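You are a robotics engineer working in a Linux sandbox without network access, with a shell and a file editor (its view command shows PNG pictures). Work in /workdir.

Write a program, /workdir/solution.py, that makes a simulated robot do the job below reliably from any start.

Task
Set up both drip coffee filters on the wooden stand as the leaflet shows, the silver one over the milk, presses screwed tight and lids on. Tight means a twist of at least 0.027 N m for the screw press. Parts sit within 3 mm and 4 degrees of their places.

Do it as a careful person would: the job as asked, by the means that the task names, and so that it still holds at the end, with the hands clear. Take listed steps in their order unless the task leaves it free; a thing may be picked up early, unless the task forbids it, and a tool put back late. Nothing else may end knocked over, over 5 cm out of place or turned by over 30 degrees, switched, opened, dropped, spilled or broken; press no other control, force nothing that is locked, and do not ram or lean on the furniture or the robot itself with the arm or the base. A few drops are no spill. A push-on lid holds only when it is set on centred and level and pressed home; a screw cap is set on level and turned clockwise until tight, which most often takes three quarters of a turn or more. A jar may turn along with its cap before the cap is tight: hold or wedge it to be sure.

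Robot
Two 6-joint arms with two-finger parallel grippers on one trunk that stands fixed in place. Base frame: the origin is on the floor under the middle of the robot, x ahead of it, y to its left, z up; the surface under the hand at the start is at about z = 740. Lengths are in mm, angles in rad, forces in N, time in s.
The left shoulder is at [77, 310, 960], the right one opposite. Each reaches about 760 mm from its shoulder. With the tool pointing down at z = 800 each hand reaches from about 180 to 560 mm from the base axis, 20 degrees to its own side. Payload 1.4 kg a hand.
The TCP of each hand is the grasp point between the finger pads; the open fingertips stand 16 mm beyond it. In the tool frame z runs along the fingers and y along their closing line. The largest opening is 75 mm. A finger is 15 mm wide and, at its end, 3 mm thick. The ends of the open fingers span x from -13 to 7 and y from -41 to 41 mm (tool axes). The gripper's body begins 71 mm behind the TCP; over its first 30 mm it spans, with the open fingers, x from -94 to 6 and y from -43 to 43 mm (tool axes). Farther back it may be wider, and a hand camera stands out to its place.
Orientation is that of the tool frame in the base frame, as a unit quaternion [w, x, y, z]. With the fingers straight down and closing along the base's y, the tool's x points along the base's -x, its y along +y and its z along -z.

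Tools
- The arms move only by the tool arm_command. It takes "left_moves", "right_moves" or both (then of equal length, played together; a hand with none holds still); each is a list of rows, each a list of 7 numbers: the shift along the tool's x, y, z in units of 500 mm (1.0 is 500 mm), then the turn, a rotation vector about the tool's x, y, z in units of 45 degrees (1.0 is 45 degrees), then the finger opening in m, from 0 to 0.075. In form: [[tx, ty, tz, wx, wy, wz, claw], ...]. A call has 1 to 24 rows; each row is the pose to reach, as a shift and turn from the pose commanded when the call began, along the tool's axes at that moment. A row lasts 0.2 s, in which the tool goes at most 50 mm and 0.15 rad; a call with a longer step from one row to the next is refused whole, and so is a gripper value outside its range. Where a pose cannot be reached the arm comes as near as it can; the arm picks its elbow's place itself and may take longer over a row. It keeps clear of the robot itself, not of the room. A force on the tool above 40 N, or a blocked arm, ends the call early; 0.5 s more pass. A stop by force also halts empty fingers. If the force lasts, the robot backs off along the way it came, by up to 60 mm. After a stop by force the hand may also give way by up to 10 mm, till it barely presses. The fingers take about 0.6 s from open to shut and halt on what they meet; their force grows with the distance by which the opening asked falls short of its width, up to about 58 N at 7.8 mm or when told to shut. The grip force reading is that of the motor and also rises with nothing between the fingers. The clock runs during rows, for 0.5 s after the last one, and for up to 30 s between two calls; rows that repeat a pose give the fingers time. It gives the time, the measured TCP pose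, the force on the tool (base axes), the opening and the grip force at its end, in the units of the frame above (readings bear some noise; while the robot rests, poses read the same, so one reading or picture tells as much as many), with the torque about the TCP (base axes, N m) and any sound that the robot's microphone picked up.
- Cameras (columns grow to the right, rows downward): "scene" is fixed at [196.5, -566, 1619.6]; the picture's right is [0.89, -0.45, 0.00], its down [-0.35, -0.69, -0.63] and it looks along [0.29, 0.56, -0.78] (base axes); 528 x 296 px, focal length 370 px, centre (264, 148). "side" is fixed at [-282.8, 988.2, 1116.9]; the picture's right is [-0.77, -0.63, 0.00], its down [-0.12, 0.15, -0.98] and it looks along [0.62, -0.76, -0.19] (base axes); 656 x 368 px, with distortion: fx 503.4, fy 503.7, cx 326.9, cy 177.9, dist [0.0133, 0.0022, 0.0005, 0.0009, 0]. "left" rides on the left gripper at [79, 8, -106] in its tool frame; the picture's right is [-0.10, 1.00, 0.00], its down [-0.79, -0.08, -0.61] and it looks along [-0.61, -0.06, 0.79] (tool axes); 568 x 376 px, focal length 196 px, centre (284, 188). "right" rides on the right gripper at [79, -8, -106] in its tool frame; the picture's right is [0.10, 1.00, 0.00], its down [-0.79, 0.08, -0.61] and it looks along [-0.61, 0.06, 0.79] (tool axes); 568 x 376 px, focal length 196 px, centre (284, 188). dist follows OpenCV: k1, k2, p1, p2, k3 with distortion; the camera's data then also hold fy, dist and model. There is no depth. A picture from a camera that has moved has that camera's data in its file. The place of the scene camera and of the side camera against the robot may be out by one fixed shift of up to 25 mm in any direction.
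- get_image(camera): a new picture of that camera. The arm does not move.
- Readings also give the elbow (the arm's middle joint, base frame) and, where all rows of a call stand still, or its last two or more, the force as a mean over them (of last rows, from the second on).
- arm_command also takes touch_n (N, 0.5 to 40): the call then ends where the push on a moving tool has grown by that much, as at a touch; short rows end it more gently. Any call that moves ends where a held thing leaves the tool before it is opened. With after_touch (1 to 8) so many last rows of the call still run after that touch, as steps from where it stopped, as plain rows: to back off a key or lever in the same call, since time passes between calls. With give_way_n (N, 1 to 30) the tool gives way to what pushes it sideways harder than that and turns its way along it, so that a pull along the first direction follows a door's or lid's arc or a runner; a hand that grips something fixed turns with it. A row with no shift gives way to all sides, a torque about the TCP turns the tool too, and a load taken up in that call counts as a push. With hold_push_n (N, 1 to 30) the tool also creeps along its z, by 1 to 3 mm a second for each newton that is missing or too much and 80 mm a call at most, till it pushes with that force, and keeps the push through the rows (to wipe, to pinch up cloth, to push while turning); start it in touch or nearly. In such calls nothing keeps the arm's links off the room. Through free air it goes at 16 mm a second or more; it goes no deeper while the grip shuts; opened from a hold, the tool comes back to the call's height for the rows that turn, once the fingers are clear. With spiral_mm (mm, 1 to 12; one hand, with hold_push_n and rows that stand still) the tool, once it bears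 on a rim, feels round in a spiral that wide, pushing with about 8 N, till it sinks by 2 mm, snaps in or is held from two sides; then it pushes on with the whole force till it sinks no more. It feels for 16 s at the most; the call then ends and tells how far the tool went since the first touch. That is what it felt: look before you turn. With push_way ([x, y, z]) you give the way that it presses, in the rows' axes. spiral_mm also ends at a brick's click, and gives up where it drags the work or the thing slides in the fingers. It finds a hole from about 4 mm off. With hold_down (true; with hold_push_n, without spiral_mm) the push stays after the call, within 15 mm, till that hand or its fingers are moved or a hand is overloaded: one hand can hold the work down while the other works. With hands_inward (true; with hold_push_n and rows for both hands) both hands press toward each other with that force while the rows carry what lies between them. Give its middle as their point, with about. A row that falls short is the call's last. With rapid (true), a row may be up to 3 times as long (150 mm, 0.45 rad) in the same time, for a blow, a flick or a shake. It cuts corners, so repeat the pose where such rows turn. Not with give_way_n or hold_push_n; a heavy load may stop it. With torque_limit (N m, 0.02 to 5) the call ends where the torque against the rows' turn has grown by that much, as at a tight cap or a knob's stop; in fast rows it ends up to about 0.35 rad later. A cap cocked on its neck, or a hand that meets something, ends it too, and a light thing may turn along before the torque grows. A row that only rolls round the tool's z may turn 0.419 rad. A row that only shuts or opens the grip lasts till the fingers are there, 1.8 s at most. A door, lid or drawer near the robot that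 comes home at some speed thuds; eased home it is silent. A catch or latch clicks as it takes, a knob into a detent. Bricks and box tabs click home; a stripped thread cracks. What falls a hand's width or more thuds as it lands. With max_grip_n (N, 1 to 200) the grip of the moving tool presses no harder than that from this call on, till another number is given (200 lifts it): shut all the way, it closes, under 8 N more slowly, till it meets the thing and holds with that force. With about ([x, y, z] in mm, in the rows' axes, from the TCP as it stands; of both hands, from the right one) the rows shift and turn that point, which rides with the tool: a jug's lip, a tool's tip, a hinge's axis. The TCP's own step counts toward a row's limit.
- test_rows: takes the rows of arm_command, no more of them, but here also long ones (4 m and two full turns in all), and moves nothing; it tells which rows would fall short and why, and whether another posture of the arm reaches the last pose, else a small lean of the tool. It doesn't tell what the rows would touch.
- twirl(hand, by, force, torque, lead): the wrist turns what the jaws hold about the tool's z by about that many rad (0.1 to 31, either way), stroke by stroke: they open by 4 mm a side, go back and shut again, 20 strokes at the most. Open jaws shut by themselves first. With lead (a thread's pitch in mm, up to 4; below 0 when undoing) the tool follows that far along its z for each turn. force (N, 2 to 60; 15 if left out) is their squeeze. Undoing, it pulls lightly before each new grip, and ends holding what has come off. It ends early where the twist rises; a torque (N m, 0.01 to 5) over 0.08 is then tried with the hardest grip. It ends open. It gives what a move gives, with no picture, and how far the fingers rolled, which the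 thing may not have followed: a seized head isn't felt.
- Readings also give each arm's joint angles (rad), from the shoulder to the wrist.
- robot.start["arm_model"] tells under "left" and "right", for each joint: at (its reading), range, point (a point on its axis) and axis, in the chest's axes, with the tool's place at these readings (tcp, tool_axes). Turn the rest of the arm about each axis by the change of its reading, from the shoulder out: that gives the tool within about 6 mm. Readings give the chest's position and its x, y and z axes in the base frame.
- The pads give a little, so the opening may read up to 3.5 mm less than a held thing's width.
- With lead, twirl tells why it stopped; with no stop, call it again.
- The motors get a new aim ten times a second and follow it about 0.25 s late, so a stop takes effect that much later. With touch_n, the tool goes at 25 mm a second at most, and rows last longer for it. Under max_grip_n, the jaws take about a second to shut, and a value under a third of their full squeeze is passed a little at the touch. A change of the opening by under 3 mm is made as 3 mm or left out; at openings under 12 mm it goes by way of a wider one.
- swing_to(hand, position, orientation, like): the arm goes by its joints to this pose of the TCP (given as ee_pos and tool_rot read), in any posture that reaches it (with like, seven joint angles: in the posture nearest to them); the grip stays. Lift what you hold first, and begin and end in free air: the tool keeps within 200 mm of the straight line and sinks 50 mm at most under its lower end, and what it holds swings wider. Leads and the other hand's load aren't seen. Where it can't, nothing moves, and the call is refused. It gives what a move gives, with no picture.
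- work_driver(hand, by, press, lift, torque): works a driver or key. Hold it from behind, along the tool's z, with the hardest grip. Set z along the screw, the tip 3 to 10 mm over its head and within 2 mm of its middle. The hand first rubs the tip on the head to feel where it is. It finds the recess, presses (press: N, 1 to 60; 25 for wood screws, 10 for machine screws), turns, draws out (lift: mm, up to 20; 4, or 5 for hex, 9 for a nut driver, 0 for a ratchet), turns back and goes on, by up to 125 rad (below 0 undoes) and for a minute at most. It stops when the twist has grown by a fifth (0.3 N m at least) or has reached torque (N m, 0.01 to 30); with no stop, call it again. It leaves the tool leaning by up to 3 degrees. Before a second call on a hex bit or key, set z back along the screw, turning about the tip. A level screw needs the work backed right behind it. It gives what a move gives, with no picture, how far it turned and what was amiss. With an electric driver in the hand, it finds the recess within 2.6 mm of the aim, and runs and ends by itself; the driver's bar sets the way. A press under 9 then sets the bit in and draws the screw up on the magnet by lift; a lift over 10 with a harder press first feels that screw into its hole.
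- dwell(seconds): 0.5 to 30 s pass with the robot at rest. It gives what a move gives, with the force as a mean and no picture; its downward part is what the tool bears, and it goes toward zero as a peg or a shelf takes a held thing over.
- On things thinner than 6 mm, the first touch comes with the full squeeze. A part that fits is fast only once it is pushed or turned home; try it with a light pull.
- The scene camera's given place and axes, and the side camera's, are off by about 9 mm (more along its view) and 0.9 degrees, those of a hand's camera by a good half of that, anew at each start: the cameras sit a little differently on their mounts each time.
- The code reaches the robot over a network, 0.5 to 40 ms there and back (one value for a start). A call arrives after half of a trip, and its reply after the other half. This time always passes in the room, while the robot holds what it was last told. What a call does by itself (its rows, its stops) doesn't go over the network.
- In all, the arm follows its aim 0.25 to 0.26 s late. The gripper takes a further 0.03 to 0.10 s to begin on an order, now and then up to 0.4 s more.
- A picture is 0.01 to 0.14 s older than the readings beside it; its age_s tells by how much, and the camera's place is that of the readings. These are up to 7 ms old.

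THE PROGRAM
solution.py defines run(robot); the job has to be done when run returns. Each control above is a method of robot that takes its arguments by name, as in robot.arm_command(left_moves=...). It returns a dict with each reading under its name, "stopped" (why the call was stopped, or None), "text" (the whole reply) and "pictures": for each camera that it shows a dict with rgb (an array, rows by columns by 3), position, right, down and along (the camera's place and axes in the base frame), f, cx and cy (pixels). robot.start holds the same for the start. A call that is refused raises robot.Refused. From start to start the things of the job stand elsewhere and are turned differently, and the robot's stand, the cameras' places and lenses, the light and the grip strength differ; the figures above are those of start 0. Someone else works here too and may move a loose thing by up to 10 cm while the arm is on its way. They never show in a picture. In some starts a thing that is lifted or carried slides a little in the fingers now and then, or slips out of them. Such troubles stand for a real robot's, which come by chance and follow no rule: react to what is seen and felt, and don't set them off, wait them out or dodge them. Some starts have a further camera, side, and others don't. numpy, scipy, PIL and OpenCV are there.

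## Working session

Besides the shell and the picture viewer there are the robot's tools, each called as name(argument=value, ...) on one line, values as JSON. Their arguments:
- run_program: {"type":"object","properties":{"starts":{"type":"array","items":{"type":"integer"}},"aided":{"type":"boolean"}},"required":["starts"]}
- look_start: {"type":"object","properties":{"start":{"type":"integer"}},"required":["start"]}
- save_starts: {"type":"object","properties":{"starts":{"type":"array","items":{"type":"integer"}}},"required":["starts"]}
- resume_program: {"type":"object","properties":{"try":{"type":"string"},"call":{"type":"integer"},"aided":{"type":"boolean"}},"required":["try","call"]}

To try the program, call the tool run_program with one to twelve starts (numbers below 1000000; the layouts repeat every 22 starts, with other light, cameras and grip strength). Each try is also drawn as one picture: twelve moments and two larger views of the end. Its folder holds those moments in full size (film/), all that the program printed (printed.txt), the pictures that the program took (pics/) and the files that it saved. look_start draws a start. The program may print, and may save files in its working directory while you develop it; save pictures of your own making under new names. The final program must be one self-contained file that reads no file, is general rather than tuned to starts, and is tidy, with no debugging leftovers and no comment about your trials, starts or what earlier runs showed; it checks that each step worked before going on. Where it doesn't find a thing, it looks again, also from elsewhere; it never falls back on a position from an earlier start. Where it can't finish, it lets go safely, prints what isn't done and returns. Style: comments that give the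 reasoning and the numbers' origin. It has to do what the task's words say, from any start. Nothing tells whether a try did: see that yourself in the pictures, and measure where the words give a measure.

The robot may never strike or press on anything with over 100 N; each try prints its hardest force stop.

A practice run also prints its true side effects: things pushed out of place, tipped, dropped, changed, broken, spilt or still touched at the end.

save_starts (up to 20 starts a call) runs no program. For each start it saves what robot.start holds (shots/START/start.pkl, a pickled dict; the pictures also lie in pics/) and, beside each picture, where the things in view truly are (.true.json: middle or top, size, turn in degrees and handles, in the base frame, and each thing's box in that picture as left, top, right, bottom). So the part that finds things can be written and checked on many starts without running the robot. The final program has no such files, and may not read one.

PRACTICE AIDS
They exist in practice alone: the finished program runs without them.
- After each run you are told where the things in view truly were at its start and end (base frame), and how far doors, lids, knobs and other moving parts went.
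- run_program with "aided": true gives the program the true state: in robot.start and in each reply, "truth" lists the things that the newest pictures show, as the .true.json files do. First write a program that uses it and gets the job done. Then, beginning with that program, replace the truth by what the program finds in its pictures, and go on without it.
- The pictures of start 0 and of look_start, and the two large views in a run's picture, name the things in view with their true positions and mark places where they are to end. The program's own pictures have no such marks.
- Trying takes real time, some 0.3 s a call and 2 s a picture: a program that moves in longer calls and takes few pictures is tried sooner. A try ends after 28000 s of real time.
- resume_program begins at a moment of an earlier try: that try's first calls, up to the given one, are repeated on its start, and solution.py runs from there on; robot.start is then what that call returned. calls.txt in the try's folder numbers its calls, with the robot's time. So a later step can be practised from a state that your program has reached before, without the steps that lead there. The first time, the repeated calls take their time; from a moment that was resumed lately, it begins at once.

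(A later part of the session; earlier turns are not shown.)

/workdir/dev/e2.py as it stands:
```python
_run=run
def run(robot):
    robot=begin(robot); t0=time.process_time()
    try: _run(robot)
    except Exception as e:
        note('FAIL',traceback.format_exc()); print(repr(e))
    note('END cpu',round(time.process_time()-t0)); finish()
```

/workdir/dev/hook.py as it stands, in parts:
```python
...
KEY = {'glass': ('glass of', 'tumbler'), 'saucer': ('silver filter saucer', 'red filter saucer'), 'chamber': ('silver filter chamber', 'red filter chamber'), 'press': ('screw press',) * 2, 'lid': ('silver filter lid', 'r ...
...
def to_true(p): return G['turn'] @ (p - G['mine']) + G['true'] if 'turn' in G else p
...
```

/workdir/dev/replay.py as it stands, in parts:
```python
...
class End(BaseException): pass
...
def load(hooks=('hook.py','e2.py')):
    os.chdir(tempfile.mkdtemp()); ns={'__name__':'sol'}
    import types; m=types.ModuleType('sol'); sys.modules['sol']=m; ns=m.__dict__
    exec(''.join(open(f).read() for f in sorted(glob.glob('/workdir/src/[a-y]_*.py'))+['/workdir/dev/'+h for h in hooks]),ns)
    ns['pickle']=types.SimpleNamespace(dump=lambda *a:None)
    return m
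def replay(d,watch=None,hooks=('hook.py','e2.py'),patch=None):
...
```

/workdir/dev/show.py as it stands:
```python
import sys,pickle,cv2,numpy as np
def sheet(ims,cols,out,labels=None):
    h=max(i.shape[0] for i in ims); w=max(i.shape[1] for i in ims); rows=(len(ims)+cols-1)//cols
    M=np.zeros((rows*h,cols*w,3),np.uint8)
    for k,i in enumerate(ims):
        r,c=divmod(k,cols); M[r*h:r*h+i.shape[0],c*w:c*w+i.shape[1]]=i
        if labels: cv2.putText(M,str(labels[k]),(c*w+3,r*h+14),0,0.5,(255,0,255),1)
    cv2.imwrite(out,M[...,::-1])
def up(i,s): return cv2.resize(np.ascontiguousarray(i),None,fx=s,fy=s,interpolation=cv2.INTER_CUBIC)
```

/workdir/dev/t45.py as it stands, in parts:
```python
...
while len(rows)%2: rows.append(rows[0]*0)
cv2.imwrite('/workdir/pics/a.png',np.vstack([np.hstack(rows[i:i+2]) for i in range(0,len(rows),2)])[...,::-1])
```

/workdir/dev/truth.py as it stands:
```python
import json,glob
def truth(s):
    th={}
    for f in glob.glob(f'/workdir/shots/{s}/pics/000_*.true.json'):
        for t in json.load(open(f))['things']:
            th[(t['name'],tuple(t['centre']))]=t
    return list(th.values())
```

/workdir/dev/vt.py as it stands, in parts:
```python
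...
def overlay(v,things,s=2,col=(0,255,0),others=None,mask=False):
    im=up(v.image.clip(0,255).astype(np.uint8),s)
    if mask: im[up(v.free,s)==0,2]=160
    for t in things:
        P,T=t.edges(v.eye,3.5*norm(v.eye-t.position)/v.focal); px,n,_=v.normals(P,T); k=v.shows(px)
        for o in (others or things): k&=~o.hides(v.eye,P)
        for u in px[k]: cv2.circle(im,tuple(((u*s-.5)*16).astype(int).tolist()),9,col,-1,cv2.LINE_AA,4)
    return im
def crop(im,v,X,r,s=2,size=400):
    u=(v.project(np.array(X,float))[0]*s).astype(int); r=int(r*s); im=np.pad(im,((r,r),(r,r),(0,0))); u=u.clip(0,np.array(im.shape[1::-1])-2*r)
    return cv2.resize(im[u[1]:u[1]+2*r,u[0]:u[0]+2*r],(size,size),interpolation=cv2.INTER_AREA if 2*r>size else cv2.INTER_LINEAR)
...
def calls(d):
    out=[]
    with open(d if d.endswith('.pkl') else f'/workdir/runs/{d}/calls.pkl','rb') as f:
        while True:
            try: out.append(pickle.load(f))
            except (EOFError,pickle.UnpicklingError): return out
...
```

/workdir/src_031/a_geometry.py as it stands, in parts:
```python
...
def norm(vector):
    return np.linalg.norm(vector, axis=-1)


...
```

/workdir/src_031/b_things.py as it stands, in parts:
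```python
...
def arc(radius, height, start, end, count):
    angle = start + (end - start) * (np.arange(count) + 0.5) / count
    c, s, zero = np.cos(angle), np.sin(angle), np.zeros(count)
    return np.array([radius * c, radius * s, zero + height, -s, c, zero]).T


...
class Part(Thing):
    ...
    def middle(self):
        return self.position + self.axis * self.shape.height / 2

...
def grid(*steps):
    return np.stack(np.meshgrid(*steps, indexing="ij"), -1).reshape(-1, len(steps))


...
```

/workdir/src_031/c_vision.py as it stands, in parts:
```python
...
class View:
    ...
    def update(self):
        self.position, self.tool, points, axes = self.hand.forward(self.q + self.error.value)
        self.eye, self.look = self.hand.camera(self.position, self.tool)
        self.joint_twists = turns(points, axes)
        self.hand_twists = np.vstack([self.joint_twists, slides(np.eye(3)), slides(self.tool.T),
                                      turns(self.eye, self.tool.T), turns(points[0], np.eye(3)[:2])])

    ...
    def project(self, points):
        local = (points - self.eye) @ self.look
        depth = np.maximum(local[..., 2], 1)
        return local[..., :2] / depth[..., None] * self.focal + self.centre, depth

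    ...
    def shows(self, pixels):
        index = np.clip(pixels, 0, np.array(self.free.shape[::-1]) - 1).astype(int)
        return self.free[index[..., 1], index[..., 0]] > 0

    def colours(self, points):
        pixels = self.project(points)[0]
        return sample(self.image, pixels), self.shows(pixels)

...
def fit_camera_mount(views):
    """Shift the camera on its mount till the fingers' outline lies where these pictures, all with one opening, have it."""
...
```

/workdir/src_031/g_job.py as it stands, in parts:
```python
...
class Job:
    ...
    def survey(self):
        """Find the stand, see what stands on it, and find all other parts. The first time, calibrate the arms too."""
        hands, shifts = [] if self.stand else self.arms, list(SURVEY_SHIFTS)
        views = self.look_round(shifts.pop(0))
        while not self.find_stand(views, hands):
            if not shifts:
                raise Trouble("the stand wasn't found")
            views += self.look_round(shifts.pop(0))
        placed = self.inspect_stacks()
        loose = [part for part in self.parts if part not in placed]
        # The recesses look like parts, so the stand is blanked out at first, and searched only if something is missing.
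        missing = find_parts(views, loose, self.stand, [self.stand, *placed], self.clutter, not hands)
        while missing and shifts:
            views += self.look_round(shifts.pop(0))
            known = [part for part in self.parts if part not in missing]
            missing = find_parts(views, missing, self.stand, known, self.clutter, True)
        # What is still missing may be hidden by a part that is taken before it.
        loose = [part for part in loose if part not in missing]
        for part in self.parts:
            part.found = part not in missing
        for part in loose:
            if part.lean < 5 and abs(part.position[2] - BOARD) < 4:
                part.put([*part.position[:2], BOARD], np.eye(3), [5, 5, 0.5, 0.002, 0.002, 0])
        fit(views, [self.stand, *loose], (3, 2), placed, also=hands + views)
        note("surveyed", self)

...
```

```bash
cd /workdir; diff <(sed -n '/def plan/,/def sight(/p' src_028/g_job.py) <(sed -n '/def plan/,/def sight(/p' src/g_job.py) | head -80; cat dev/replay.py | head -60; cat dev/e6.py
```

```text
2,13c2,9
<         """The arm and the tilt to take the part with."""
<         seat, shape, options = self.seat(part), part.shape, []
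<         for arm in self.arms:
<             for tilt in TILTS:
<                 hold = planned_hold(shape, tilt)
<                 take = best_heading(arm, shape, hold, part.position, part.axis, self.obstacles(part, part.position), 20)
<                 give = best_heading(arm, shape, hold, seat, UP, self.obstacles(part, seat), shape.entry + 15)
<                 options.append((take[0], 1.5 * give[0], arm, tilt, take[1]))
<         direct = min(options, key=lambda option: option[0] + option[1])
<         take, give = (min(options, key=lambda option: option[k]) for k in (0, 1))
<         note("plan", part.name, [(round(o[0], 1), round(o[1], 1), o[2].name, o[3]) for o in (direct, take, give)])
<         if not np.isfinite(take[0] + give[1]):
---
>         """The arm, the tilt and the yaw to take the part with, and where to put it down if not on its seat."""
>         takes = self.ways(part, part.position, part.axis, ALL_TILTS if part.lies else TILTS, 20)
>         gives = self.ways(part, self.seat(part), UP, TILTS, part.shape.entry + 15)
>         both = {way: takes[way][0] + 1.5 * gives[way][0] for way in gives}
>         take, give, direct = (min(costs, key=costs.get) for costs in (takes, gives, both))
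>         note("plan", part.name, [(round(c, 1), w[0].name, w[1]) for c, w in ((both[direct], direct), (takes[take][0], take), (gives[give][0], give))])
>         apart = takes[take][0] + 1.5 * gives[give][0]
>         if not np.isfinite(apart):
15,20c11,20
<         if direct[0] + direct[1] <= take[0] + give[1] + 8:
<             return (*direct[2:], None)
<         for cost, _, arm, tilt, yaw in sorted(options, key=lambda option: option[0]):
<             spot = self.free_spot(part, [(arm, planned_hold(shape, tilt)), (give[2], planned_hold(shape, give[3]))])
<             if spot is not None and np.isfinite(cost):
<                 return arm, tilt, yaw, spot
---
>         if both[direct] <= apart + 8:
>             return *direct, takes[direct][1], None
>         # Stand it where it can be taken anew. If no hold does for that, first lay it so that one does.
>         takers = [way for way in sorted(takes, key=takes.get) if takes[way][0] < takes[take][0] + 12]
>         options = [(way, give, [UP]) for way in takers if abs(way[1]) <= TILTS[-1]]
>         options += [(way, (way[0], RIGHTING), LYING[::3]) for way in takers if part.lies]
>         for way, then, axes in options:
>             spot = self.free_spot(part, [(arm, planned_hold(part.shape, tilt)) for arm, tilt in (way, then)], axes, 10)
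>             if spot:
>                 return *way, takes[way][1], spot
23,33c23,36
<     def free_spot(self, part, holds):
<         """A place on the bare table in front of the boards where each of these arms can have the part, held so."""
<         spots, options = grid(np.arange(290, 361, 35), np.arange(-240, 241, 40), [TABLE]), []
<         for obstacle in self.obstacles(part):
<             spots = spots[obstacle.distance(spots + 10 * UP) > 55]
<         for spot in spots:
<             cost = sum(best_heading(arm, part.shape, hold, spot, UP, self.obstacles(part), 20)[0] for arm, hold in holds)
<             options.append((cost + norm(spot - part.position) / 200, tuple(spot)))
<         cost, spot = min(options, default=(np.inf, None))
<         note("spot", round(cost, 1), spot)
<         return np.array(spot) if np.isfinite(cost) else None
---
>     def free_spot(self, part, holds, axes, most=100):
>         """A foot and an axis on the bare table in front of the boards where each arm can have the part, held so."""
>         places, obstacles = grid(np.arange(300, 391, 30), np.arange(-240, 241, 40), [TABLE]), self.obstacles(part)
>         for obstacle in obstacles:
>             places = places[obstacle.distance(places + 10 * UP) > 55]
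>         best, least = None, most * len(holds)
>         for place, axis in itertools.product(places, axes):
>             foot, cost = part.shape.foot(place, axis), norm(place - part.position) / 200
>             for arm, hold in holds:
>                 cost += best_heading(arm, part.shape, hold, foot, axis, obstacles, 20)[0] if cost < least else 0
>             if cost < least:
>                 best, least = (foot, axis), cost
>         note("spot", round(least, 1), best)
>         return best
"""Replay a recorded run through the current code: replay(dir, hookfile, watch)"""
import sys,os,pickle,glob,tempfile
sys.path.insert(0,'/workdir/dev')
import vt
class End(BaseException): pass
class Fake:
    class Refused(Exception): pass
    def __init__(s,C): s.C=C; s.start=C[0][2]; s.i=0
    def __getattr__(s,name):
        def call(**kw):
            if s.i+1>=len(s.C): raise End(f'ended at {s.i+1}')
            if s.C[s.i+1][0]!=name: raise End(f'diverged at {s.i+1} {name}')
            s.i+=1; return s.C[s.i][2]
        return call
def load(hooks=('hook.py','e2.py')):
    os.chdir(tempfile.mkdtemp()); ns={'__name__':'sol'}
    import types; m=types.ModuleType('sol'); sys.modules['sol']=m; ns=m.__dict__
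    exec(''.join(open(f).read() for f in sorted(glob.glob('/workdir/src/[a-y]_*.py'))+['/workdir/dev/'+h for h in hooks]),ns)
    ns['pickle']=types.SimpleNamespace(dump=lambda *a:None)
    return m
def replay(d,watch=None,hooks=('hook.py','e2.py'),patch=None):
    m=load(hooks); R=Fake(vt.calls(d)); old=m.note
    if patch: patch(m)
    def note(*a):
        old(*a)
        if watch: watch(m,R.i,*a)
    m.note=note
    try: m.run(R)
    except End as e: print(e)
    return m,open('log.txt').read()
def shots(d,W,kinds=None,r=75,size=500,hooks=('hook.py','e2.py')):
    """overlay pictures at the given call numbers (also where the program failed)"""
    from vt import crop,overlay
    ims={}; last={}
    def patch(m):
        old=m.Arm.look
        def look(s): last['v']=old(s); last['n']=s.robot.n; last['arm']=s; return last['v']
        m.Arm.look=look
    def watch(m,i,kind,*a):
        if i in W and last.get('n')==i and 'job' in m.G:
            J=m.G['job']; v=last['v']; T=[t for t in J.things() if m.norm(t.position-v.position)<170]
            ims[i]=crop(overlay(v,T,4),v,v.position+v.tool@[0,0,30],r,4,size)
            if i==max(W) and kind not in('hold','width'): raise End('done')
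    m,log=replay(d,watch,hooks,patch); return [ims[k] for k in sorted(ims)],log
# practice only: let go of parts at random moments of their carry
MOST_SETBACKS, MOST_STEPS = 14, 70
_travel, _send, _run = Job.travel, Arm.send, run
def travel(J, arm, goal, opening=None):
    part = arm.held
    if part and not hasattr(part, 'carried'):
        part.carried = True; G['drop'] = G['drops'] < 3 and G['rng'].random() < (0.25 if part.shape.may_lie else 0.4)
    try: _travel(J, arm, goal, opening)
    finally: G['drop'] = False
def send(arm, commands, *a, **k):
    if not (G.get('drop') and arm.held): return _send(arm, commands, *a, **k)
    G['drop'] = False; G['drops'] += 1; n = int(G['rng'].integers(2, len(commands) - 2)); part = arm.held
    _send(arm, commands[:n]); arm.opening = OPEN; _send(arm, commands[n:n + 2] + commands[n + 1:n + 2] * 3); arm.opening = 0; arm.grip(0)
    note('DROP', part.name, n, len(commands), arm.pose[0]); print('DROP', part.name, arm.pose[0].round()); G['dropped'] = part
    raise Stopped('dropped')
_survey = Job.survey
def survey(J):
    _survey(J); part = G.pop('dropped', None)
    if part:
        T = [t for t in G['r'].all if KEY[part.shape.name][part.side < 0] in t['name']]
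        o = 'LANDED', [(t['centre'], t['tilt']) for t in T], part.found, part.middle.round(), round(part.lean); note(*o); print(*o)
Job.travel, Arm.send, Job.survey = travel, send, survey
def run(robot):
    G.update(drops=0, rng=np.random.default_rng(int(abs(robot.start['left_ee_pos'][0] * 1000 + robot.start['right_ee_pos'][1] * 10)) + 1))
    robot = begin(robot); t0 = time.process_time()
    try: _run(robot)
    except Exception as e:
        note('FAIL', traceback.format_exc()); print(repr(e))
    note('END cpu', round(time.process_time() - t0)); finish()
```

```bash
cd /workdir; ls runs/031_start65 runs/031_start65/film | head -30; ls shots/21/pics; time python3 dev/t30.py 0 1 2 3 4 5 6 7 8 9 10 11 12 13 14 15 16 17 18 19 20 21
```

```text
runs/031_start65:
calls.pkl
calls.txt
data.pkl
film
film.png
log.txt
pics
printed.txt
snaps.pkl
solution.py

runs/031_start65/film:
00_0s.png
01_40s.png
02_80s.png
03_117s.png
04_203s.png
05_258s.png
06_419s.png
07_554s.png
08_830s.png
09_1177s.png
10_1307s.png
11_1469s.png
000_left.json
000_left.png
000_left.true.json
000_right.json
000_right.png
000_right.true.json
000_scene.json
000_scene.png
000_scene.true.json
000_side.json
000_side.png
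000_side.true.json
0 gr40 gl35 sl40 sr30 cr35 cl35 pr45 S100/30 pl45 S180/10 lr35 ll30
1 gl45 gr40 sr40 sl30 cl35 cr30 pl30 S150/20 pr40 S150/15 ll30 lr30
2 gl50 gr35 sr45 sl30 cl50 cr50 pl50 S40/40 pr30 S120/25 ll50 lr30
3 gl45 gr55 sr45 sl30 cl35 cr45 pl40 S120/35 pr40 S180/10 ll35 lr30
4 gl40 gr55 sr50 sl40 cl45 cr50 pl45 S80/40 pr30 S120/30 ll45 lr30
5 gl30 gr50 sr30 sl35 cl30 cr30 pl35 S140/25 pr45 S180/10 ll30 lr30
6 gl45 gr30 sr45 sl35 cl30 cr40 pl30 S140/25 pr30 S110/25 ll30 lr30
7 gl45 gr35 sr40 sl30 cl30 cr40 pl30 S120/30 pr30 S180/10 ll30 lr30
8 gr50 gl30 sl30 sr40 cr35 cl30 pr30 S130/25 pl50 S180/10 lr30 ll30
9 gr35 gl45 sl40 sr30 cr45 cl40 pr40 S90/35 pl30 S150/10 lr40 ll30
10 gl50 gr35 sr35 sl35 cl45 cr30 pl50 S90/35 pr30 S180/10 ll50 lr30
11 gl35 gr55 sr40 sl30 cl40 cr50 pl40 S100/40 pr30 S150/10 ll40 lr30
12 gr50 gl40 sr50 sr30 cr40 cl35 pr40 S80/35 pl30 S130/25 lr45 ll30
13 gl35 gr45 sl50 sl30 cl35 cr45 pl35 S100/30 pr30 S110/25 ll35 lr30
14 gr30 gl30 sl40 sr45 cr40 cl40 pr35 S90/30 pl35 S130/25 lr35 ll30
15 gr40 gl35 sl30 sr30 cr50 cl40 pr30 S150/25 pl35 S180/10 lr30 ll30
16 gr40 gl30 sr45 sr30 cr45 cl45 pr45 S120/35 pl35 S180/10 lr35 ll35
17 gr45 gl40 sr40 sr30 cr40 cl30 pr40 S110/30 pl30 S160/10 lr35 ll30
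18 gr50 gl30 sl30 sr30 cr30 cl40 pr30 S130/25 pl30 S180/10 lr30 ll30
19 gr30 gl45 sl35 sr40 cr35 cl30 pr35 S110/30 pl30 S145/15 lr35 ll30
20 gr40 gl45 sl40 sr30 cr50 cl30 pr45 S90/40 pl35 S160/15 lr45 ll30
21 gl35 gr55 sr45 sl30 cl40 cr40 pl40 S100/40 pr30 S140/25 ll40 lr30
real	3m12.215s
user	3m11.489s
sys	0m0.058s
```

```bash
cd /workdir; grep -n "pool\|plan" runs/031_start65/log.txt | head -12; python3 - <<'E'
import sys; sys.path.insert(0,'/workdir/dev')
import vt
from truth import truth
T=truth(21); T=list(T.values()) if isinstance(T,dict) else T
for t in T: print(t['name'],t['centre'],t.get('tilt'))
C=vt.calls('031_start65')
for i in (0,20,40,43,60):
    print(i,C[i][0],[(t['name'],t['centre']) for t in C[i][2].get('truth',[]) if 'tumbler' in t['name'] or 'stand' in t['name']])
E
```

```text
1:44 59s pool saucer [0.72, 0.62, 0.29, 0.27] [-0.51, 0.8]
2:44 59s pool lid [0.75, 0.67, 0.25, 0.17] [0.7, -0.37]
3:44 59s pool chamber [0.72, 0.67, 0.35, 0.25] [-0.61, 0.44]
4:44 59s pool press [0.66, 0.55, 0.19, 0.18] [286.88, -311.94]
5:44 59s pool glass [0.5, 0.43, 0.35, 0.25] [0.21, -0.22]
7:44 59s plan silver filter's glass [(1.2, 'left', 35), (0.1, 'left', 30), (0.5, 'left', 35)]
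24:64 100s plan red filter's glass [(37.4, 'left', 70), (9.9, 'left', 75), (0.1, 'left', 30)]
32:111 169s pool saucer [0.74, 0.63, 0.27, 0.26] [-0.5, 0.8]
33:111 169s pool lid [0.77, 0.74, 0.24, 0.19] [0.69, -0.26]
34:111 169s pool chamber [0.77, 0.68, 0.26, 0.25] [-0.62, 0.45]
35:111 169s pool press [0.67, 0.58, 0.18, 0.14] [287.07, -312.3]
36:111 169s pool glass [0.48, 0.34, 0.26, 0.25] [-0.23, -0.17]
wooden coffee stand [519.0, 14.0, 750.0] 0
glass of condensed milk [582.0, 182.0, 789.0] 0
silver filter saucer [514.0, -218.0, 756.0] 0
silver filter chamber [581.0, 392.0, 774.0] 0
silver filter lid [454.0, 388.0, 760.0] 0
empty coffee tumbler [715.0, -187.0, 786.0] 13
red filter saucer [483.0, 261.0, 756.0] 0
red filter chamber [651.0, -336.0, 774.0] 0
red filter lid [466.0, -366.0, 760.0] 0
screw press [605.0, 283.0, 764.0] 0
screw press [572.0, -312.0, 764.0] 0
coffee glass board [542.0, 286.0, 744.0] 0
yellow t-shirt [594.0, -570.0, 777.0] None
blue washing trug [585.0, -567.0, 782.0] 0
drip filter board [572.0, -312.0, 744.0] 0
0 start [('wooden coffee stand', [519.0, 14.0, 750.0]), ('empty coffee tumbler', [715.0, -187.0, 786.0])]
20 arm_command [('wooden coffee stand', [519.0, 14.0, 750.0]), ('empty coffee tumbler', [715.0, -187.0, 786.0])]
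40 arm_command [('wooden coffee stand', [519.0, 14.0, 750.0]), ('empty coffee tumbler', [715.0, -187.0, 786.0])]
43 get_image [('wooden coffee stand', [519.0, 14.0, 750.0]), ('empty coffee tumbler', [715.0, -187.0, 786.0])]
60 get_image [('wooden coffee stand', [519.0, 14.0, 750.0]), ('empty coffee tumbler', [715.0, -187.0, 786.0])]
```

View /workdir/runs/031_start65/film.png

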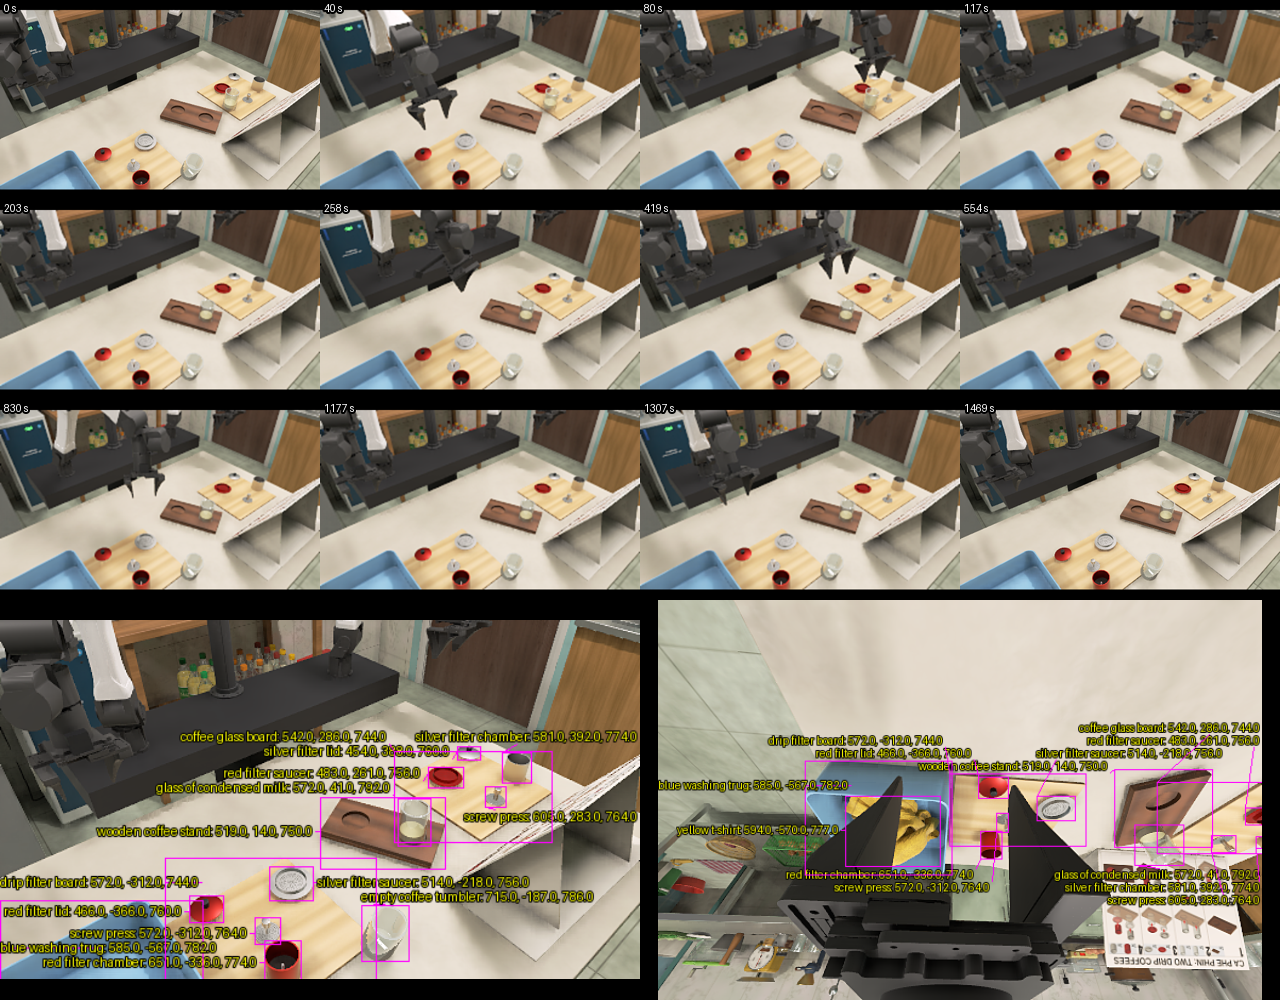

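```bash
cd /workdir; cat > dev/t50.py <<'E'
import sys,pickle; sys.path.insert(0,'/workdir/dev')
import replay,numpy as np,vt,cv2
run=sys.argv[1]; kind=sys.argv[2] if len(sys.argv)>2 else 'glass'
S={}
def patch(m):
    old=m.candidates
    def cand(views,shape,*a):
        o=list(old(views,shape,*a))
        if shape.name==kind:
            for s,p,sv in o: print(views[0].hand.name,round(s,2),p.middle.round(),round(p.lean),'a%.2f'%p.agreement,p.points_seen,round(sv,2))
            S.setdefault('c',[]).extend((s,p,views) for s,p,sv in o)
        return o
    m.candidates=cand
def watch(m,i,k,*a):
    if k=='surveyed':
        ims=[]
        for s,p,views in sorted(S['c'],key=lambda c:-c[0])[:4]:
            vs=[v for v in views if v.shows(v.project(p.middle[None])[0])[0]]
            vs=sorted(vs,key=lambda v:m.norm(v.eye-p.middle))[:4]
            row=[vt.crop(vt.overlay(v,[p],4),v,p.middle,40,4,280) for v in vs]
            row+= [np.zeros((280,280,3),np.uint8)]*(4-len(row)); ims.append(np.hstack(row))
        cv2.imwrite('/workdir/pics/a.png',np.vstack(ims)[...,::-1]); raise replay.End('done')
replay.replay(run,watch,patch=patch)
E
cat dev/vt.py; time python3 dev/t50.py 031_start65
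```

```text
import sys,pickle,time,glob; sys.path.insert(0,'/workdir/dev')
exec(''.join(open(f).read() for f in sorted(glob.glob('/workdir/src/[a-y]_*.py'))))
from show import *; from truth import truth
np.set_printoptions(precision=1,suppress=True,linewidth=190)
def start(s): return pickle.load(open(f'/workdir/shots/{s}/start.pkl','rb'))
SH={'glass of':GLASS,'tumbler':GLASS,'saucer':SAUCER,'chamber':CHAMBER,'screw press':PRESS,'filter lid':LID}
def true_things(T):
    out=[]
    for t in T:
        if 'stand' in t['name']: out.insert(0,Stand(t['centre'][:2],np.radians(t['yaw'])))
        for k,sh in SH.items():
            if k in t['name'] and t['tilt']<2: out.append(Part(t['name'],sh,[*t['centre'][:2],t['foot_top_z'][0]]))
    return out
def overlay(v,things,s=2,col=(0,255,0),others=None,mask=False):
    im=up(v.image.clip(0,255).astype(np.uint8),s)
    if mask: im[up(v.free,s)==0,2]=160
    for t in things:
        P,T=t.edges(v.eye,3.5*norm(v.eye-t.position)/v.focal); px,n,_=v.normals(P,T); k=v.shows(px)
        for o in (others or things): k&=~o.hides(v.eye,P)
        for u in px[k]: cv2.circle(im,tuple(((u*s-.5)*16).astype(int).tolist()),9,col,-1,cv2.LINE_AA,4)
    return im
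def crop(im,v,X,r,s=2,size=400):
    u=(v.project(np.array(X,float))[0]*s).astype(int); r=int(r*s); im=np.pad(im,((r,r),(r,r),(0,0))); u=u.clip(0,np.array(im.shape[1::-1])-2*r)
    return cv2.resize(im[u[1]:u[1]+2*r,u[0]:u[0]+2*r],(size,size),interpolation=cv2.INTER_AREA if 2*r>size else cv2.INTER_LINEAR)
def resid(V,things,acc,maxd=400,reach=2):
    for v in V:
        for t in things:
            if norm(v.eye-t.position)>maxd: continue
            loc,tg,n,w=match(v,t,things,reach)
            if not len(loc): continue
            P=t.position+loc@t.turn.T; miss,wr=v.misfit(P,tg,n); g=wr[:,:3]@t.turn; e=(v.eye-t.position)@t.turn
            for l,m,gg,ww in zip(loc,miss,g,w):
                if t.name=='stand':
                    c=np.array([np.sign(l[0])*60,0]); r=norm(l[:2]-c)
                    if abs(r-RECESS_RADIUS)<.1: o=unit(l[:2]-c); key=('stand','recess',0)
                    else: ax=int(abs(abs(l[1])-STAND_HALF[1])<.01); o=np.eye(2)[ax]*np.sign(l[ax]); key=('stand','xy'[ax],round(l[2]))
                    key+=('near' if o@(e[:2]-l[:2])>0 else 'far',)
                else:
                    r=round(float(norm(l[:2])),1); o=unit(l[:2]); z=round(float(l[2]),1); sh=t.shape
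                    nm=t.name.replace('filter ','')[:12]
                    if any(abs(r-a)<.06 and abs(z-b)<.06 for a,b,_ in sh.rims): key=(nm,r,z,'near' if o@unit(e[:2])>0.5 else 'far' if o@unit(e[:2])<-0.5 else 'side')
                    else: key=(nm,r,'wall','')
                acc.setdefault(key,[]).append((m,gg[:2]@o,gg[2],ww))
def report(acc):
    last=None
    for k in sorted(acc,key=str):
        a=np.array(acc[k]); w=a[:,3]/(1+(a[:,0]/0.7)**2); g=np.hypot(a[:,1],a[:,2]); sg=np.sign(a[:,1]+1e-9)
        d=-a[:,0]*sg/g
        print(('\n%-13s'%k[0] if k[0]!=last else '')+' |%s %s %s: %+.1f~%.1f w%.1f'%(*k[1:],np.median(d),1.48*np.median(abs(d-np.median(d))),a[:,3].mean()),end=''); last=k[0]
    print()
def calls(d):
    out=[]
    with open(d if d.endswith('.pkl') else f'/workdir/runs/{d}/calls.pkl','rb') as f:
        while True:
            try: out.append(pickle.load(f))
            except (EOFError,pickle.UnpicklingError): return out
def pics(C,cam): return [r['pictures'][cam] for n,k,r in C if n=='get_image' and k['camera']==cam]
def survey_views(d):
    C=calls(d); st=C[0][2]; H=[Hand(st,h) for h in ('left','right')]
    V=[[View(h,p,75) for p in [st['pictures'][h.name]]+pics(C,h.name)] for h in H]
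    T={}
    for n,k,r in C:
        for t in r.get('truth',[]):
            if 'size' in t: T[t['name'],t['centre'][1]>0]=t
    return H,V,list(T.values())
NOTES=[]
def note(*a): NOTES.append(a)
left 0.5 [567. 185. 788.] 1 a0.74 730 0.21
left 0.43 [698.  73. 787.] 20 a0.69 469 -0.22
left 0.13 [563. 240. 786.] 15 a0.38 780 -0.28
right 0.35 [ 707. -184.  785.] 17 a0.58 453 -0.11
right 0.14 [509. -43. 800.] 16 a0.31 876 -0.2
right 0.25 [ 721. -180.  783.] 21 a0.48 415 -0.23
right 0.07 [412. -35. 801.] 15 a0.20 688 -0.21
right 0.09 [412. -66. 800.] 17 a0.22 714 0.73
done
real	0m13.857s
user	0m13.937s
sys	0m0.192s
```

View /workdir/pics/a.png

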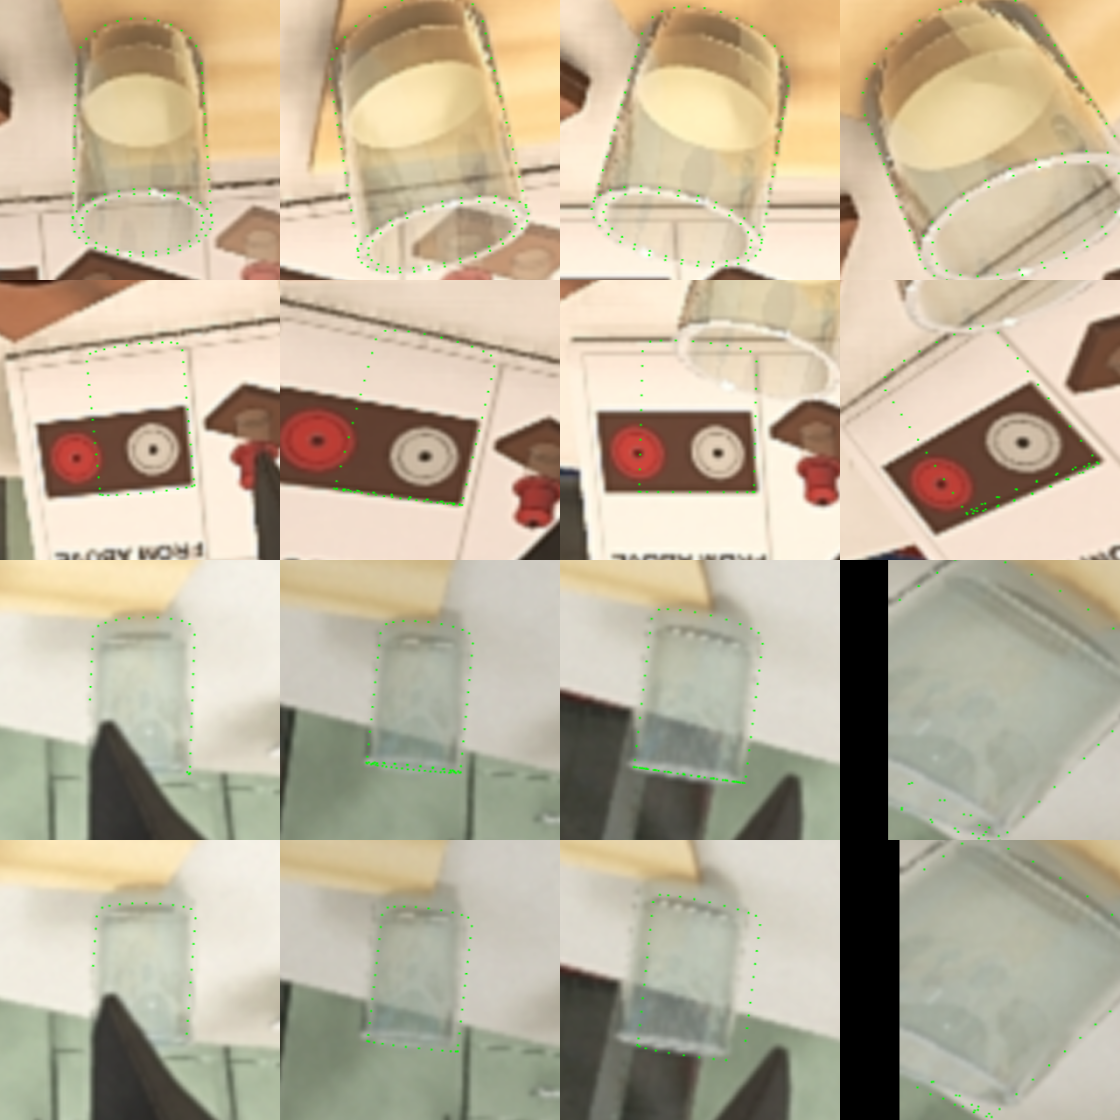

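```bash
cd /workdir; cat > dev/t51.py <<'E'
"""candidates of the first survey of recorded runs: true or false, and the ground's colour round them"""
import sys,pickle,glob,os; sys.path.insert(0,'/workdir/dev')
import replay,numpy as np,vt,cv2
out=[]
for run in sys.argv[2:]:
    S=[]
    def patch(m):
        old=m.candidates
        def cand(views,shape,*a):
            o=list(old(views,shape,*a)); S.extend((s,p,views) for s,p,sv in o); return o
        m.candidates=cand
    def watch(m,i,k,*a):
        if k=='surveyed':
            T=m.G['r'].all
            for s,p,views in S:
                c=[t for t in T if any(k in t['name'] for k in m.KEY[p.shape.name])]
                d=min([m.norm(m.to_true(p.middle)-t['centre']) for t in c]+[999]); t=min(c,key=lambda t:m.norm(m.to_true(p.middle)-t['centre']))
                ring=p.position*[1,1,0]+m.arc(p.shape.radius+12,m.BOARD,0,2*np.pi,16)[:,:3]
                cols=[np.where(sh[:,None],co,np.nan) for v in views for co,sh in [v.colours(ring)]]
                tab=[np.where(sh[:,None],co,np.nan) for v in views for co,sh in [v.colours(m.grid([300,330,360],np.arange(-300,301,50),[m.TABLE]))]]
                out.append(dict(run=run,shape=p.shape.name,s=s,d=d,lean=p.lean,tilt=t['tilt'],pos=p.position,axis=p.axis,ring=np.array(cols),tab=np.array(tab),a=p.agreement))
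            raise replay.End('')
    try: replay.replay(run,watch,patch=patch)
    except Exception as e: print(run,repr(e))
pickle.dump(out,open(sys.argv[1],'wb'))
E
A=$(ls runs | grep -E '^02[5-8]|^031' ); echo $A | wc -w; (OMP_NUM_THREADS=1 python3 dev/t51.py /tmp/c1.pkl $(echo $A | cut -d' ' -f1-25) & OMP_NUM_THREADS=1 python3 dev/t51.py /tmp/c2.pkl $(echo $A | cut -d' ' -f26-); wait) 2>&1 | grep -v '^$' | head
```

```text
50
Setback: the right arm was stopped: it fell short.
diverged at 2 arm_command
diverged at 1 swing_to
Setback: the right arm was stopped: it fell short.
diverged at 2 arm_command
Setback: the left arm was stopped: it fell short.
diverged at 2 arm_command
Setback: the right arm was stopped: it fell short.
diverged at 2 arm_command
Setback: the right arm was stopped: it fell short.
```

```bash
cd /workdir; cat > dev/sv.py <<'E'
"""first survey of a recorded run, from its pictures alone"""
import sys,pickle,glob,os; sys.path.insert(0,'/workdir/dev')
import replay,numpy as np,vt,cv2
def first_survey(run,patch=None):
    m=replay.load(hooks=('hook.py',)); m._dump=lambda *a:None
    if patch: patch(m)
    n=[int(l.split()[0]) for l in open(f'/workdir/runs/{run}/log.txt') if ' surveyed' in l][0]
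    C=[]
    with open(f'/workdir/runs/{run}/calls.pkl','rb') as f:
        for i in range(n+1): C.append(pickle.load(f))
    class R:
        start=C[0][2]; n=0; t=0
    T={}
    for c in C: T.update({(t['name'],'press' in t['name'] and t['centre'][1]>0):t for t in c[2].get('truth',[]) if 'size' in t})
    R.all=R.seen=list(T.values()); m.G['r']=R; J=m.Job(R)
    P=[(k['camera'],r['pictures'][k['camera']]) for nm,k,r in C if nm=='get_image']
    rounds=[[]]
    for i,p in enumerate(P):
        if i and p[0]=='left' and P[i-1][0]=='right': rounds.append([])
        rounds[-1].append(p)
    def look_round(shift):
        if not rounds: return []
        pics=rounds.pop(0); views=[]
        for arm in J.arms:
            own=[m.View(arm,p,75.) for c,p in pics if c==arm.name]
            if not arm.mount_shift.any(): own.insert(0,m.View(arm,R.start['pictures'][arm.name],75.)); m.fit_camera_mount(own)
            views+=own
        J.views=getattr(J,'views',[])+views
        return views
    J.look_round=look_round; J.survey(); return m,J,R.all
E
cat > dev/t51.py <<'E'
"""candidates of the first survey of recorded runs: true or false, and the ground's colour round them"""
import sys; sys.path.insert(0,'/workdir/dev')
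from sv import *
out=[]
for run in sys.argv[2:]:
    S=[]
    def patch(m):
        old=m.candidates
        def cand(views,shape,*a):
            o=list(old(views,shape,*a)); S.extend((s,p,views) for s,p,sv in o); return o
        m.candidates=cand
    try: m,J,T=first_survey(run,patch)
    except Exception as e: print(run,repr(e)); continue
    for s,p,views in S:
        c=[t for t in T if any(k in t['name'] for k in m.KEY[p.shape.name])]
        d=min([m.norm(m.to_true(p.middle)-t['centre']) for t in c]+[999]); t=min(c,key=lambda t:m.norm(m.to_true(p.middle)-t['centre']))
        ring=p.position*[1,1,0]+m.arc(p.shape.radius+12,m.BOARD,0,2*np.pi,16)[:,:3]
        cols=[np.where(sh[:,None],co,np.nan) for v in views for co,sh in [v.colours(ring)]]
        tab=[np.where(sh[:,None],co,np.nan) for v in views for co,sh in [v.colours(m.grid([300,330,360],np.arange(-300,301,50),[m.TABLE]))]]
        out.append(dict(run=run,shape=p.shape.name,s=s,d=d,lean=p.lean,tilt=t['tilt'],pos=p.position,axis=p.axis,ring=np.array(cols),tab=np.array(tab),a=p.agreement))
pickle.dump(out,open(sys.argv[1],'wb'))
E
A=$(ls runs | grep -E '^02[5-8]|^031' ); time (OMP_NUM_THREADS=1 python3 dev/t51.py /tmp/c1.pkl $(echo $A | cut -d' ' -f1-25) & OMP_NUM_THREADS=1 python3 dev/t51.py /tmp/c2.pkl $(echo $A | cut -d' ' -f26-); wait) > /tmp/o.txt 2>&1; head /tmp/o.txt
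```

```text
025_start30 IndexError('list index out of range')

real	5m59.724s
user	11m26.074s
sys	0m2.611s
```

```bash
cd /workdir; ls -la /tmp/c1.pkl /tmp/c2.pkl; cat > dev/t52.py <<'E'
import pickle,numpy as np,warnings; warnings.simplefilter('ignore')
np.set_printoptions(precision=2,suppress=True,linewidth=190)
D=pickle.load(open('/tmp/c1.pkl','rb'))+pickle.load(open('/tmp/c2.pkl','rb'))
SURE=dict(glass=.24,saucer=.42,chamber=.42,press=.42,lid=.42)
def feat(d):
    r=np.nanmedian(d['ring'][...,2]/d['ring'][...,0],0); t=np.nanmedian(d['tab'][...,2]/d['tab'][...,0])
    return np.sort(r[np.isfinite(r)])/t,t
for sh in SURE:
    T=[d for d in D if d['shape']==sh and d['d']<12]; F=[d for d in D if d['shape']==sh and d['d']>45]
    best={}
    for d in T:
        k=(d['run'],d['pos'][1]>0); best[k]=max(best.get(k,d),d,key=lambda d:d['s'])
    print(sh,'true low',np.sort([d['s'] for d in best.values()])[:6],len(best),'false high',np.sort([d['s'] for d in F])[::-1][:6])
    for d in sorted(F,key=lambda d:-d['s'])[:7]:
        if d['s']>.6*SURE[sh]: print('   F',d['run'],'%.2f'%d['s'],d['pos'].round(),round(d['lean']),feat(d)[0][[0,2,4]])
    for d in best.values():
        if d['lean']>6 or d['tilt']>3: print('   T',d['run'],'%.2f'%d['s'],d['pos'].round(),round(d['lean']),d['tilt'],feat(d)[0][[0,2,4]])
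print('table',np.percentile([feat(d)[1] for d in D],[0,10,50,90,100]))
E
python3 dev/t52.py
```

```text
-rw-r--r-- 1 agent agent 7178838 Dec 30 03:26 /tmp/c1.pkl
-rw-r--r-- 1 agent agent 7645989 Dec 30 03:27 /tmp/c2.pkl
glass true low [0.3  0.32 0.32 0.32 0.32 0.33] 98 false high [0.43 0.4  0.2  0.19 0.18 0.18]
   F 031_start65 0.43 [684.  73. 749.] 20 [0.92 0.98 0.99]
   F 026_start43 0.40 [684.  74. 749.] 20 [0.96 0.99 1.  ]
   F 027_start38 0.20 [476. -20. 761.] 18 [0.59 0.64 0.67]
   F 026_start38 0.19 [471. -19. 762.] 18 [0.58 0.65 0.67]
   F 025_start23 0.18 [737. 253. 742.] 9 [0.81 0.83 0.92]
   F 028_start55 0.18 [ 669. -416.  745.] 20 [0.11 0.17 0.68]
   F 026_start39 0.17 [465.  27. 761.] 16 [0.59 0.64 0.67]
   T 025_start25 0.40 [ 704. -180.  747.] 15 17 [0.72 0.77 0.8 ]
   T 025_start26 0.40 [ 699. -220.  748.] 14 14 [0.76 0.82 0.83]
   T 026_start33 0.35 [ 707. -192.  747.] 15 16 [0.73 0.83 0.89]
   T 026_start34 0.45 [ 703. -300.  747.] 16 18 [0.68 0.71 0.74]
   T 026_start43 0.36 [ 695. -185.  746.] 14 13 [0.73 0.79 0.97]
   T 027_start34 0.46 [ 704. -299.  747.] 16 18 [0.68 0.71 0.73]
   T 027_start41 0.41 [ 581. -181.  748.] 17 17 [0.69 0.74 0.76]
   T 027_start41 0.32 [658. 173. 746.] 14 13 [0.72 0.79 0.87]
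   T 027_start42 0.41 [682. 224. 747.] 17 18 [0.68 0.78 0.82]
   T 027_start47 0.36 [ 704. -181.  749.] 15 17 [0.7  0.74 0.78]
   T 027_start48 0.40 [ 700. -219.  748.] 14 14 [0.77 0.86 0.88]
   T 028_start55 0.37 [ 705. -192.  747.] 14 16 [0.69 0.78 0.85]
   T 028_start56 0.40 [ 704. -299.  747.] 16 18 [0.7  0.74 0.75]
   T 031_start63 0.47 [ 582. -180.  748.] 17 17 [0.7  0.75 0.77]
   T 031_start63 0.41 [657. 174. 747.] 14 13 [0.68 0.73 0.81]
   T 031_start64 0.43 [681. 225. 747.] 17 18 [0.68 0.79 0.81]
   T 031_start65 0.35 [ 694. -185.  747.] 16 13 [0.72 0.78 0.97]
   T 031_start69 0.41 [ 703. -181.  748.] 15 17 [0.72 0.78 0.83]
saucer true low [0.45 0.45 0.47 0.49 0.52 0.52] 98 false high [0.37 0.36 0.36 0.35 0.35 0.35]
   F 028_start52 0.37 [ 554. -191.  741.] 2 [0.74 0.76 0.76]
   F 028_start59 0.36 [ 525. -394.  741.] 2 [0.66 0.68 0.7 ]
   F 031_start61 0.36 [ 552. -375.  741.] 3 [0.65 0.67 0.68]
   F 031_start68 0.35 [ 495. -366.  741.] 2 [0.67 0.7  0.73]
   F 026_start36 0.35 [556. 434. 741.] 1 [0.73 0.77 0.79]
   F 026_start35 0.35 [ 473. -337.  742.] 2 [0.68 0.7  0.7 ]
   F 026_start37 0.34 [ 526. -393.  741.] 3 [0.67 0.68 0.71]
   T 025_start23 0.66 [430. 310. 747.] 17 17 [0.64 0.67 0.7 ]
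   T 025_start23 0.62 [ 430. -214.  748.] 16 17 [0.71 0.79 0.83]
   T 025_start24 0.67 [ 528. -176.  747.] 16 15 [0.73 0.78 0.81]
   T 026_start32 0.65 [515. 382. 746.] 17 17 [0.69 0.78 0.79]
   T 026_start36 0.62 [ 437. -220.  747.] 16 16 [0.71 0.79 0.87]
   T 026_start38 0.65 [ 440. -329.  747.] 16 16 [0.74 0.83 0.84]
   T 026_start39 0.71 [454. 174. 748.] 16 16 [0.65 0.76 0.79]
   T 026_start40 0.47 [ 431. -208.  747.] 16 15 [0.73 0.83 0.88]
   T 027_start38 0.65 [ 440. -329.  747.] 16 16 [0.73 0.81 0.84]
   T 027_start45 0.57 [432. 310. 747.] 17 17 [0.66 0.68 0.7 ]
   T 027_start45 0.52 [ 431. -213.  746.] 16 17 [0.73 0.79 0.84]
   T 027_start46 0.63 [ 529. -177.  747.] 16 15 [0.69 0.75 0.78]
   T 028_start54 0.61 [515. 382. 746.] 17 17 [0.68 0.75 0.76]
   T 028_start58 0.45 [ 440. -220.  747.] 16 16 [0.73 0.79 0.84]
   T 031_start60 0.52 [ 441. -330.  747.] 16 16 [0.76 0.85 0.89]
   T 031_start60 0.45 [456. 166. 747.] 7 0 [0.69 0.71 0.72]
   T 031_start61 0.62 [454. 175. 748.] 16 16 [0.63 0.67 0.75]
   T 031_start62 0.62 [ 431. -207.  747.] 16 15 [0.71 0.8  0.84]
   T 031_start67 0.53 [432. 311. 747.] 17 17 [0.63 0.68 0.71]
   T 031_start67 0.57 [ 430. -214.  747.] 16 17 [0.72 0.79 0.86]
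   T 031_start68 0.67 [ 528. -176.  746.] 15 15 [0.72 0.81 0.82]
chamber true low [0.53 0.53 0.53 0.55 0.56 0.56] 98 false high [0.39 0.38 0.38 0.38 0.38 0.37]
   F 025_start31 0.39 [ 556. -376.  747.] 2 [0.67 0.7  0.74]
   F 031_start66 0.38 [614. 276. 745.] 16 [0.69 0.71 0.73]
   F 025_start22 0.38 [614. 276. 745.] 17 [0.68 0.69 0.72]
   F 031_start68 0.38 [636. 200. 746.] 16 [0.71 0.74 0.76]
   F 028_start53 0.38 [ 558. -375.  746.] 1 [0.67 0.69 0.74]
   F 025_start28 0.37 [675. 313. 747.] 1 [0.65 0.67 0.71]
   F 025_start24 0.37 [638. 200. 745.] 14 [0.69 0.72 0.77]
   T 025_start24 0.58 [642. 437. 747.] 14 14 [0.69 0.73 0.78]
   T 025_start25 0.61 [601. 468. 747.] 17 17 [0.69 0.71 0.72]
   T 025_start26 0.59 [ 695. -386.  748.] 18 17 [0.13 0.17 0.67]
   T 026_start37 0.53 [ 705. -346.  749.] 18 17 [0.12 0.17 0.67]
   T 027_start42 0.60 [561. 482. 747.] 14 14 [0.69 0.73 0.76]
   T 027_start46 0.53 [644. 438. 747.] 14 14 [0.67 0.69 0.74]
   T 027_start47 0.60 [601. 471. 748.] 17 17 [0.67 0.69 0.71]
   T 027_start48 0.57 [ 695. -386.  748.] 18 17 [0.14 0.18 0.65]
   T 028_start59 0.57 [ 704. -347.  749.] 17 17 [0.13 0.17 0.68]
   T 031_start64 0.62 [561. 483. 747.] 14 14 [0.69 0.74 0.76]
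   T 031_start68 0.58 [641. 437. 746.] 14 14 [0.7  0.75 0.77]
   T 031_start69 0.56 [602. 469. 747.] 17 17 [0.68 0.7  0.73]
press true low [0.41 0.41 0.43 0.44 0.44 0.45] 98 false high [0.25 0.22 0.21 0.21 0.21 0.2 ]
   T 025_start29 0.44 [432. 408. 748.] 21 21 [0.73 0.74 0.79]
   T 028_start51 0.44 [434. 407. 749.] 21 21 [0.73 0.78 0.85]
lid true low [0.48 0.52 0.53 0.55 0.57 0.58] 98 false high [0.29 0.29 0.29 0.29 0.29 0.28]
   F 026_start32 0.29 [723. 239. 745.] 18 [0.71 0.74 0.91]
   F 028_start58 0.29 [719. 350. 745.] 19 [0.73 0.77 0.89]
   F 026_start36 0.29 [721. 348. 745.] 18 [0.72 0.75 0.88]
   F 031_start63 0.29 [723. 295. 745.] 18 [0.77 0.87 0.92]
   F 028_start54 0.29 [723. 239. 746.] 18 [0.7  0.72 0.91]
   F 025_start24 0.28 [723. 331. 745.] 17 [0.77 0.82 0.85]
   F 031_start69 0.28 [656. 392. 747.] 17 [0.68 0.71 0.72]
   T 025_start24 0.70 [519. 436. 748.] 18 18 [0.79 0.82 0.85]
   T 025_start25 0.72 [453. 460. 747.] 18 18 [0.74 0.77 0.8 ]
   T 026_start37 0.66 [453. 407. 746.] 13 13 [0.73 0.83 0.96]
   T 026_start39 0.70 [462. 421. 748.] 16 16 [0.72 0.75 0.83]
   T 026_start40 0.60 [438. 417. 749.] 20 20 [0.78 0.78 0.83]
   T 027_start46 0.63 [521. 436. 748.] 18 18 [0.71 0.75 0.76]
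   T 027_start47 0.71 [452. 463. 748.] 18 18 [0.72 0.75 0.82]
   T 028_start52 0.65 [495. 488. 747.] 16 17 [0.78 0.8  0.88]
   T 028_start59 0.65 [453. 407. 746.] 13 13 [0.75 0.87 0.97]
   T 031_start61 0.58 [463. 423. 749.] 16 16 [0.74 0.75 0.8 ]
   T 031_start62 0.64 [438. 419. 748.] 19 20 [0.75 0.76 0.78]
   T 031_start68 0.69 [519. 436. 747.] 18 18 [0.75 0.79 0.8 ]
   T 031_start69 0.69 [453. 461. 747.] 18 18 [0.72 0.74 0.79]
table [0.77 0.85 0.91 0.98 1.03]
```

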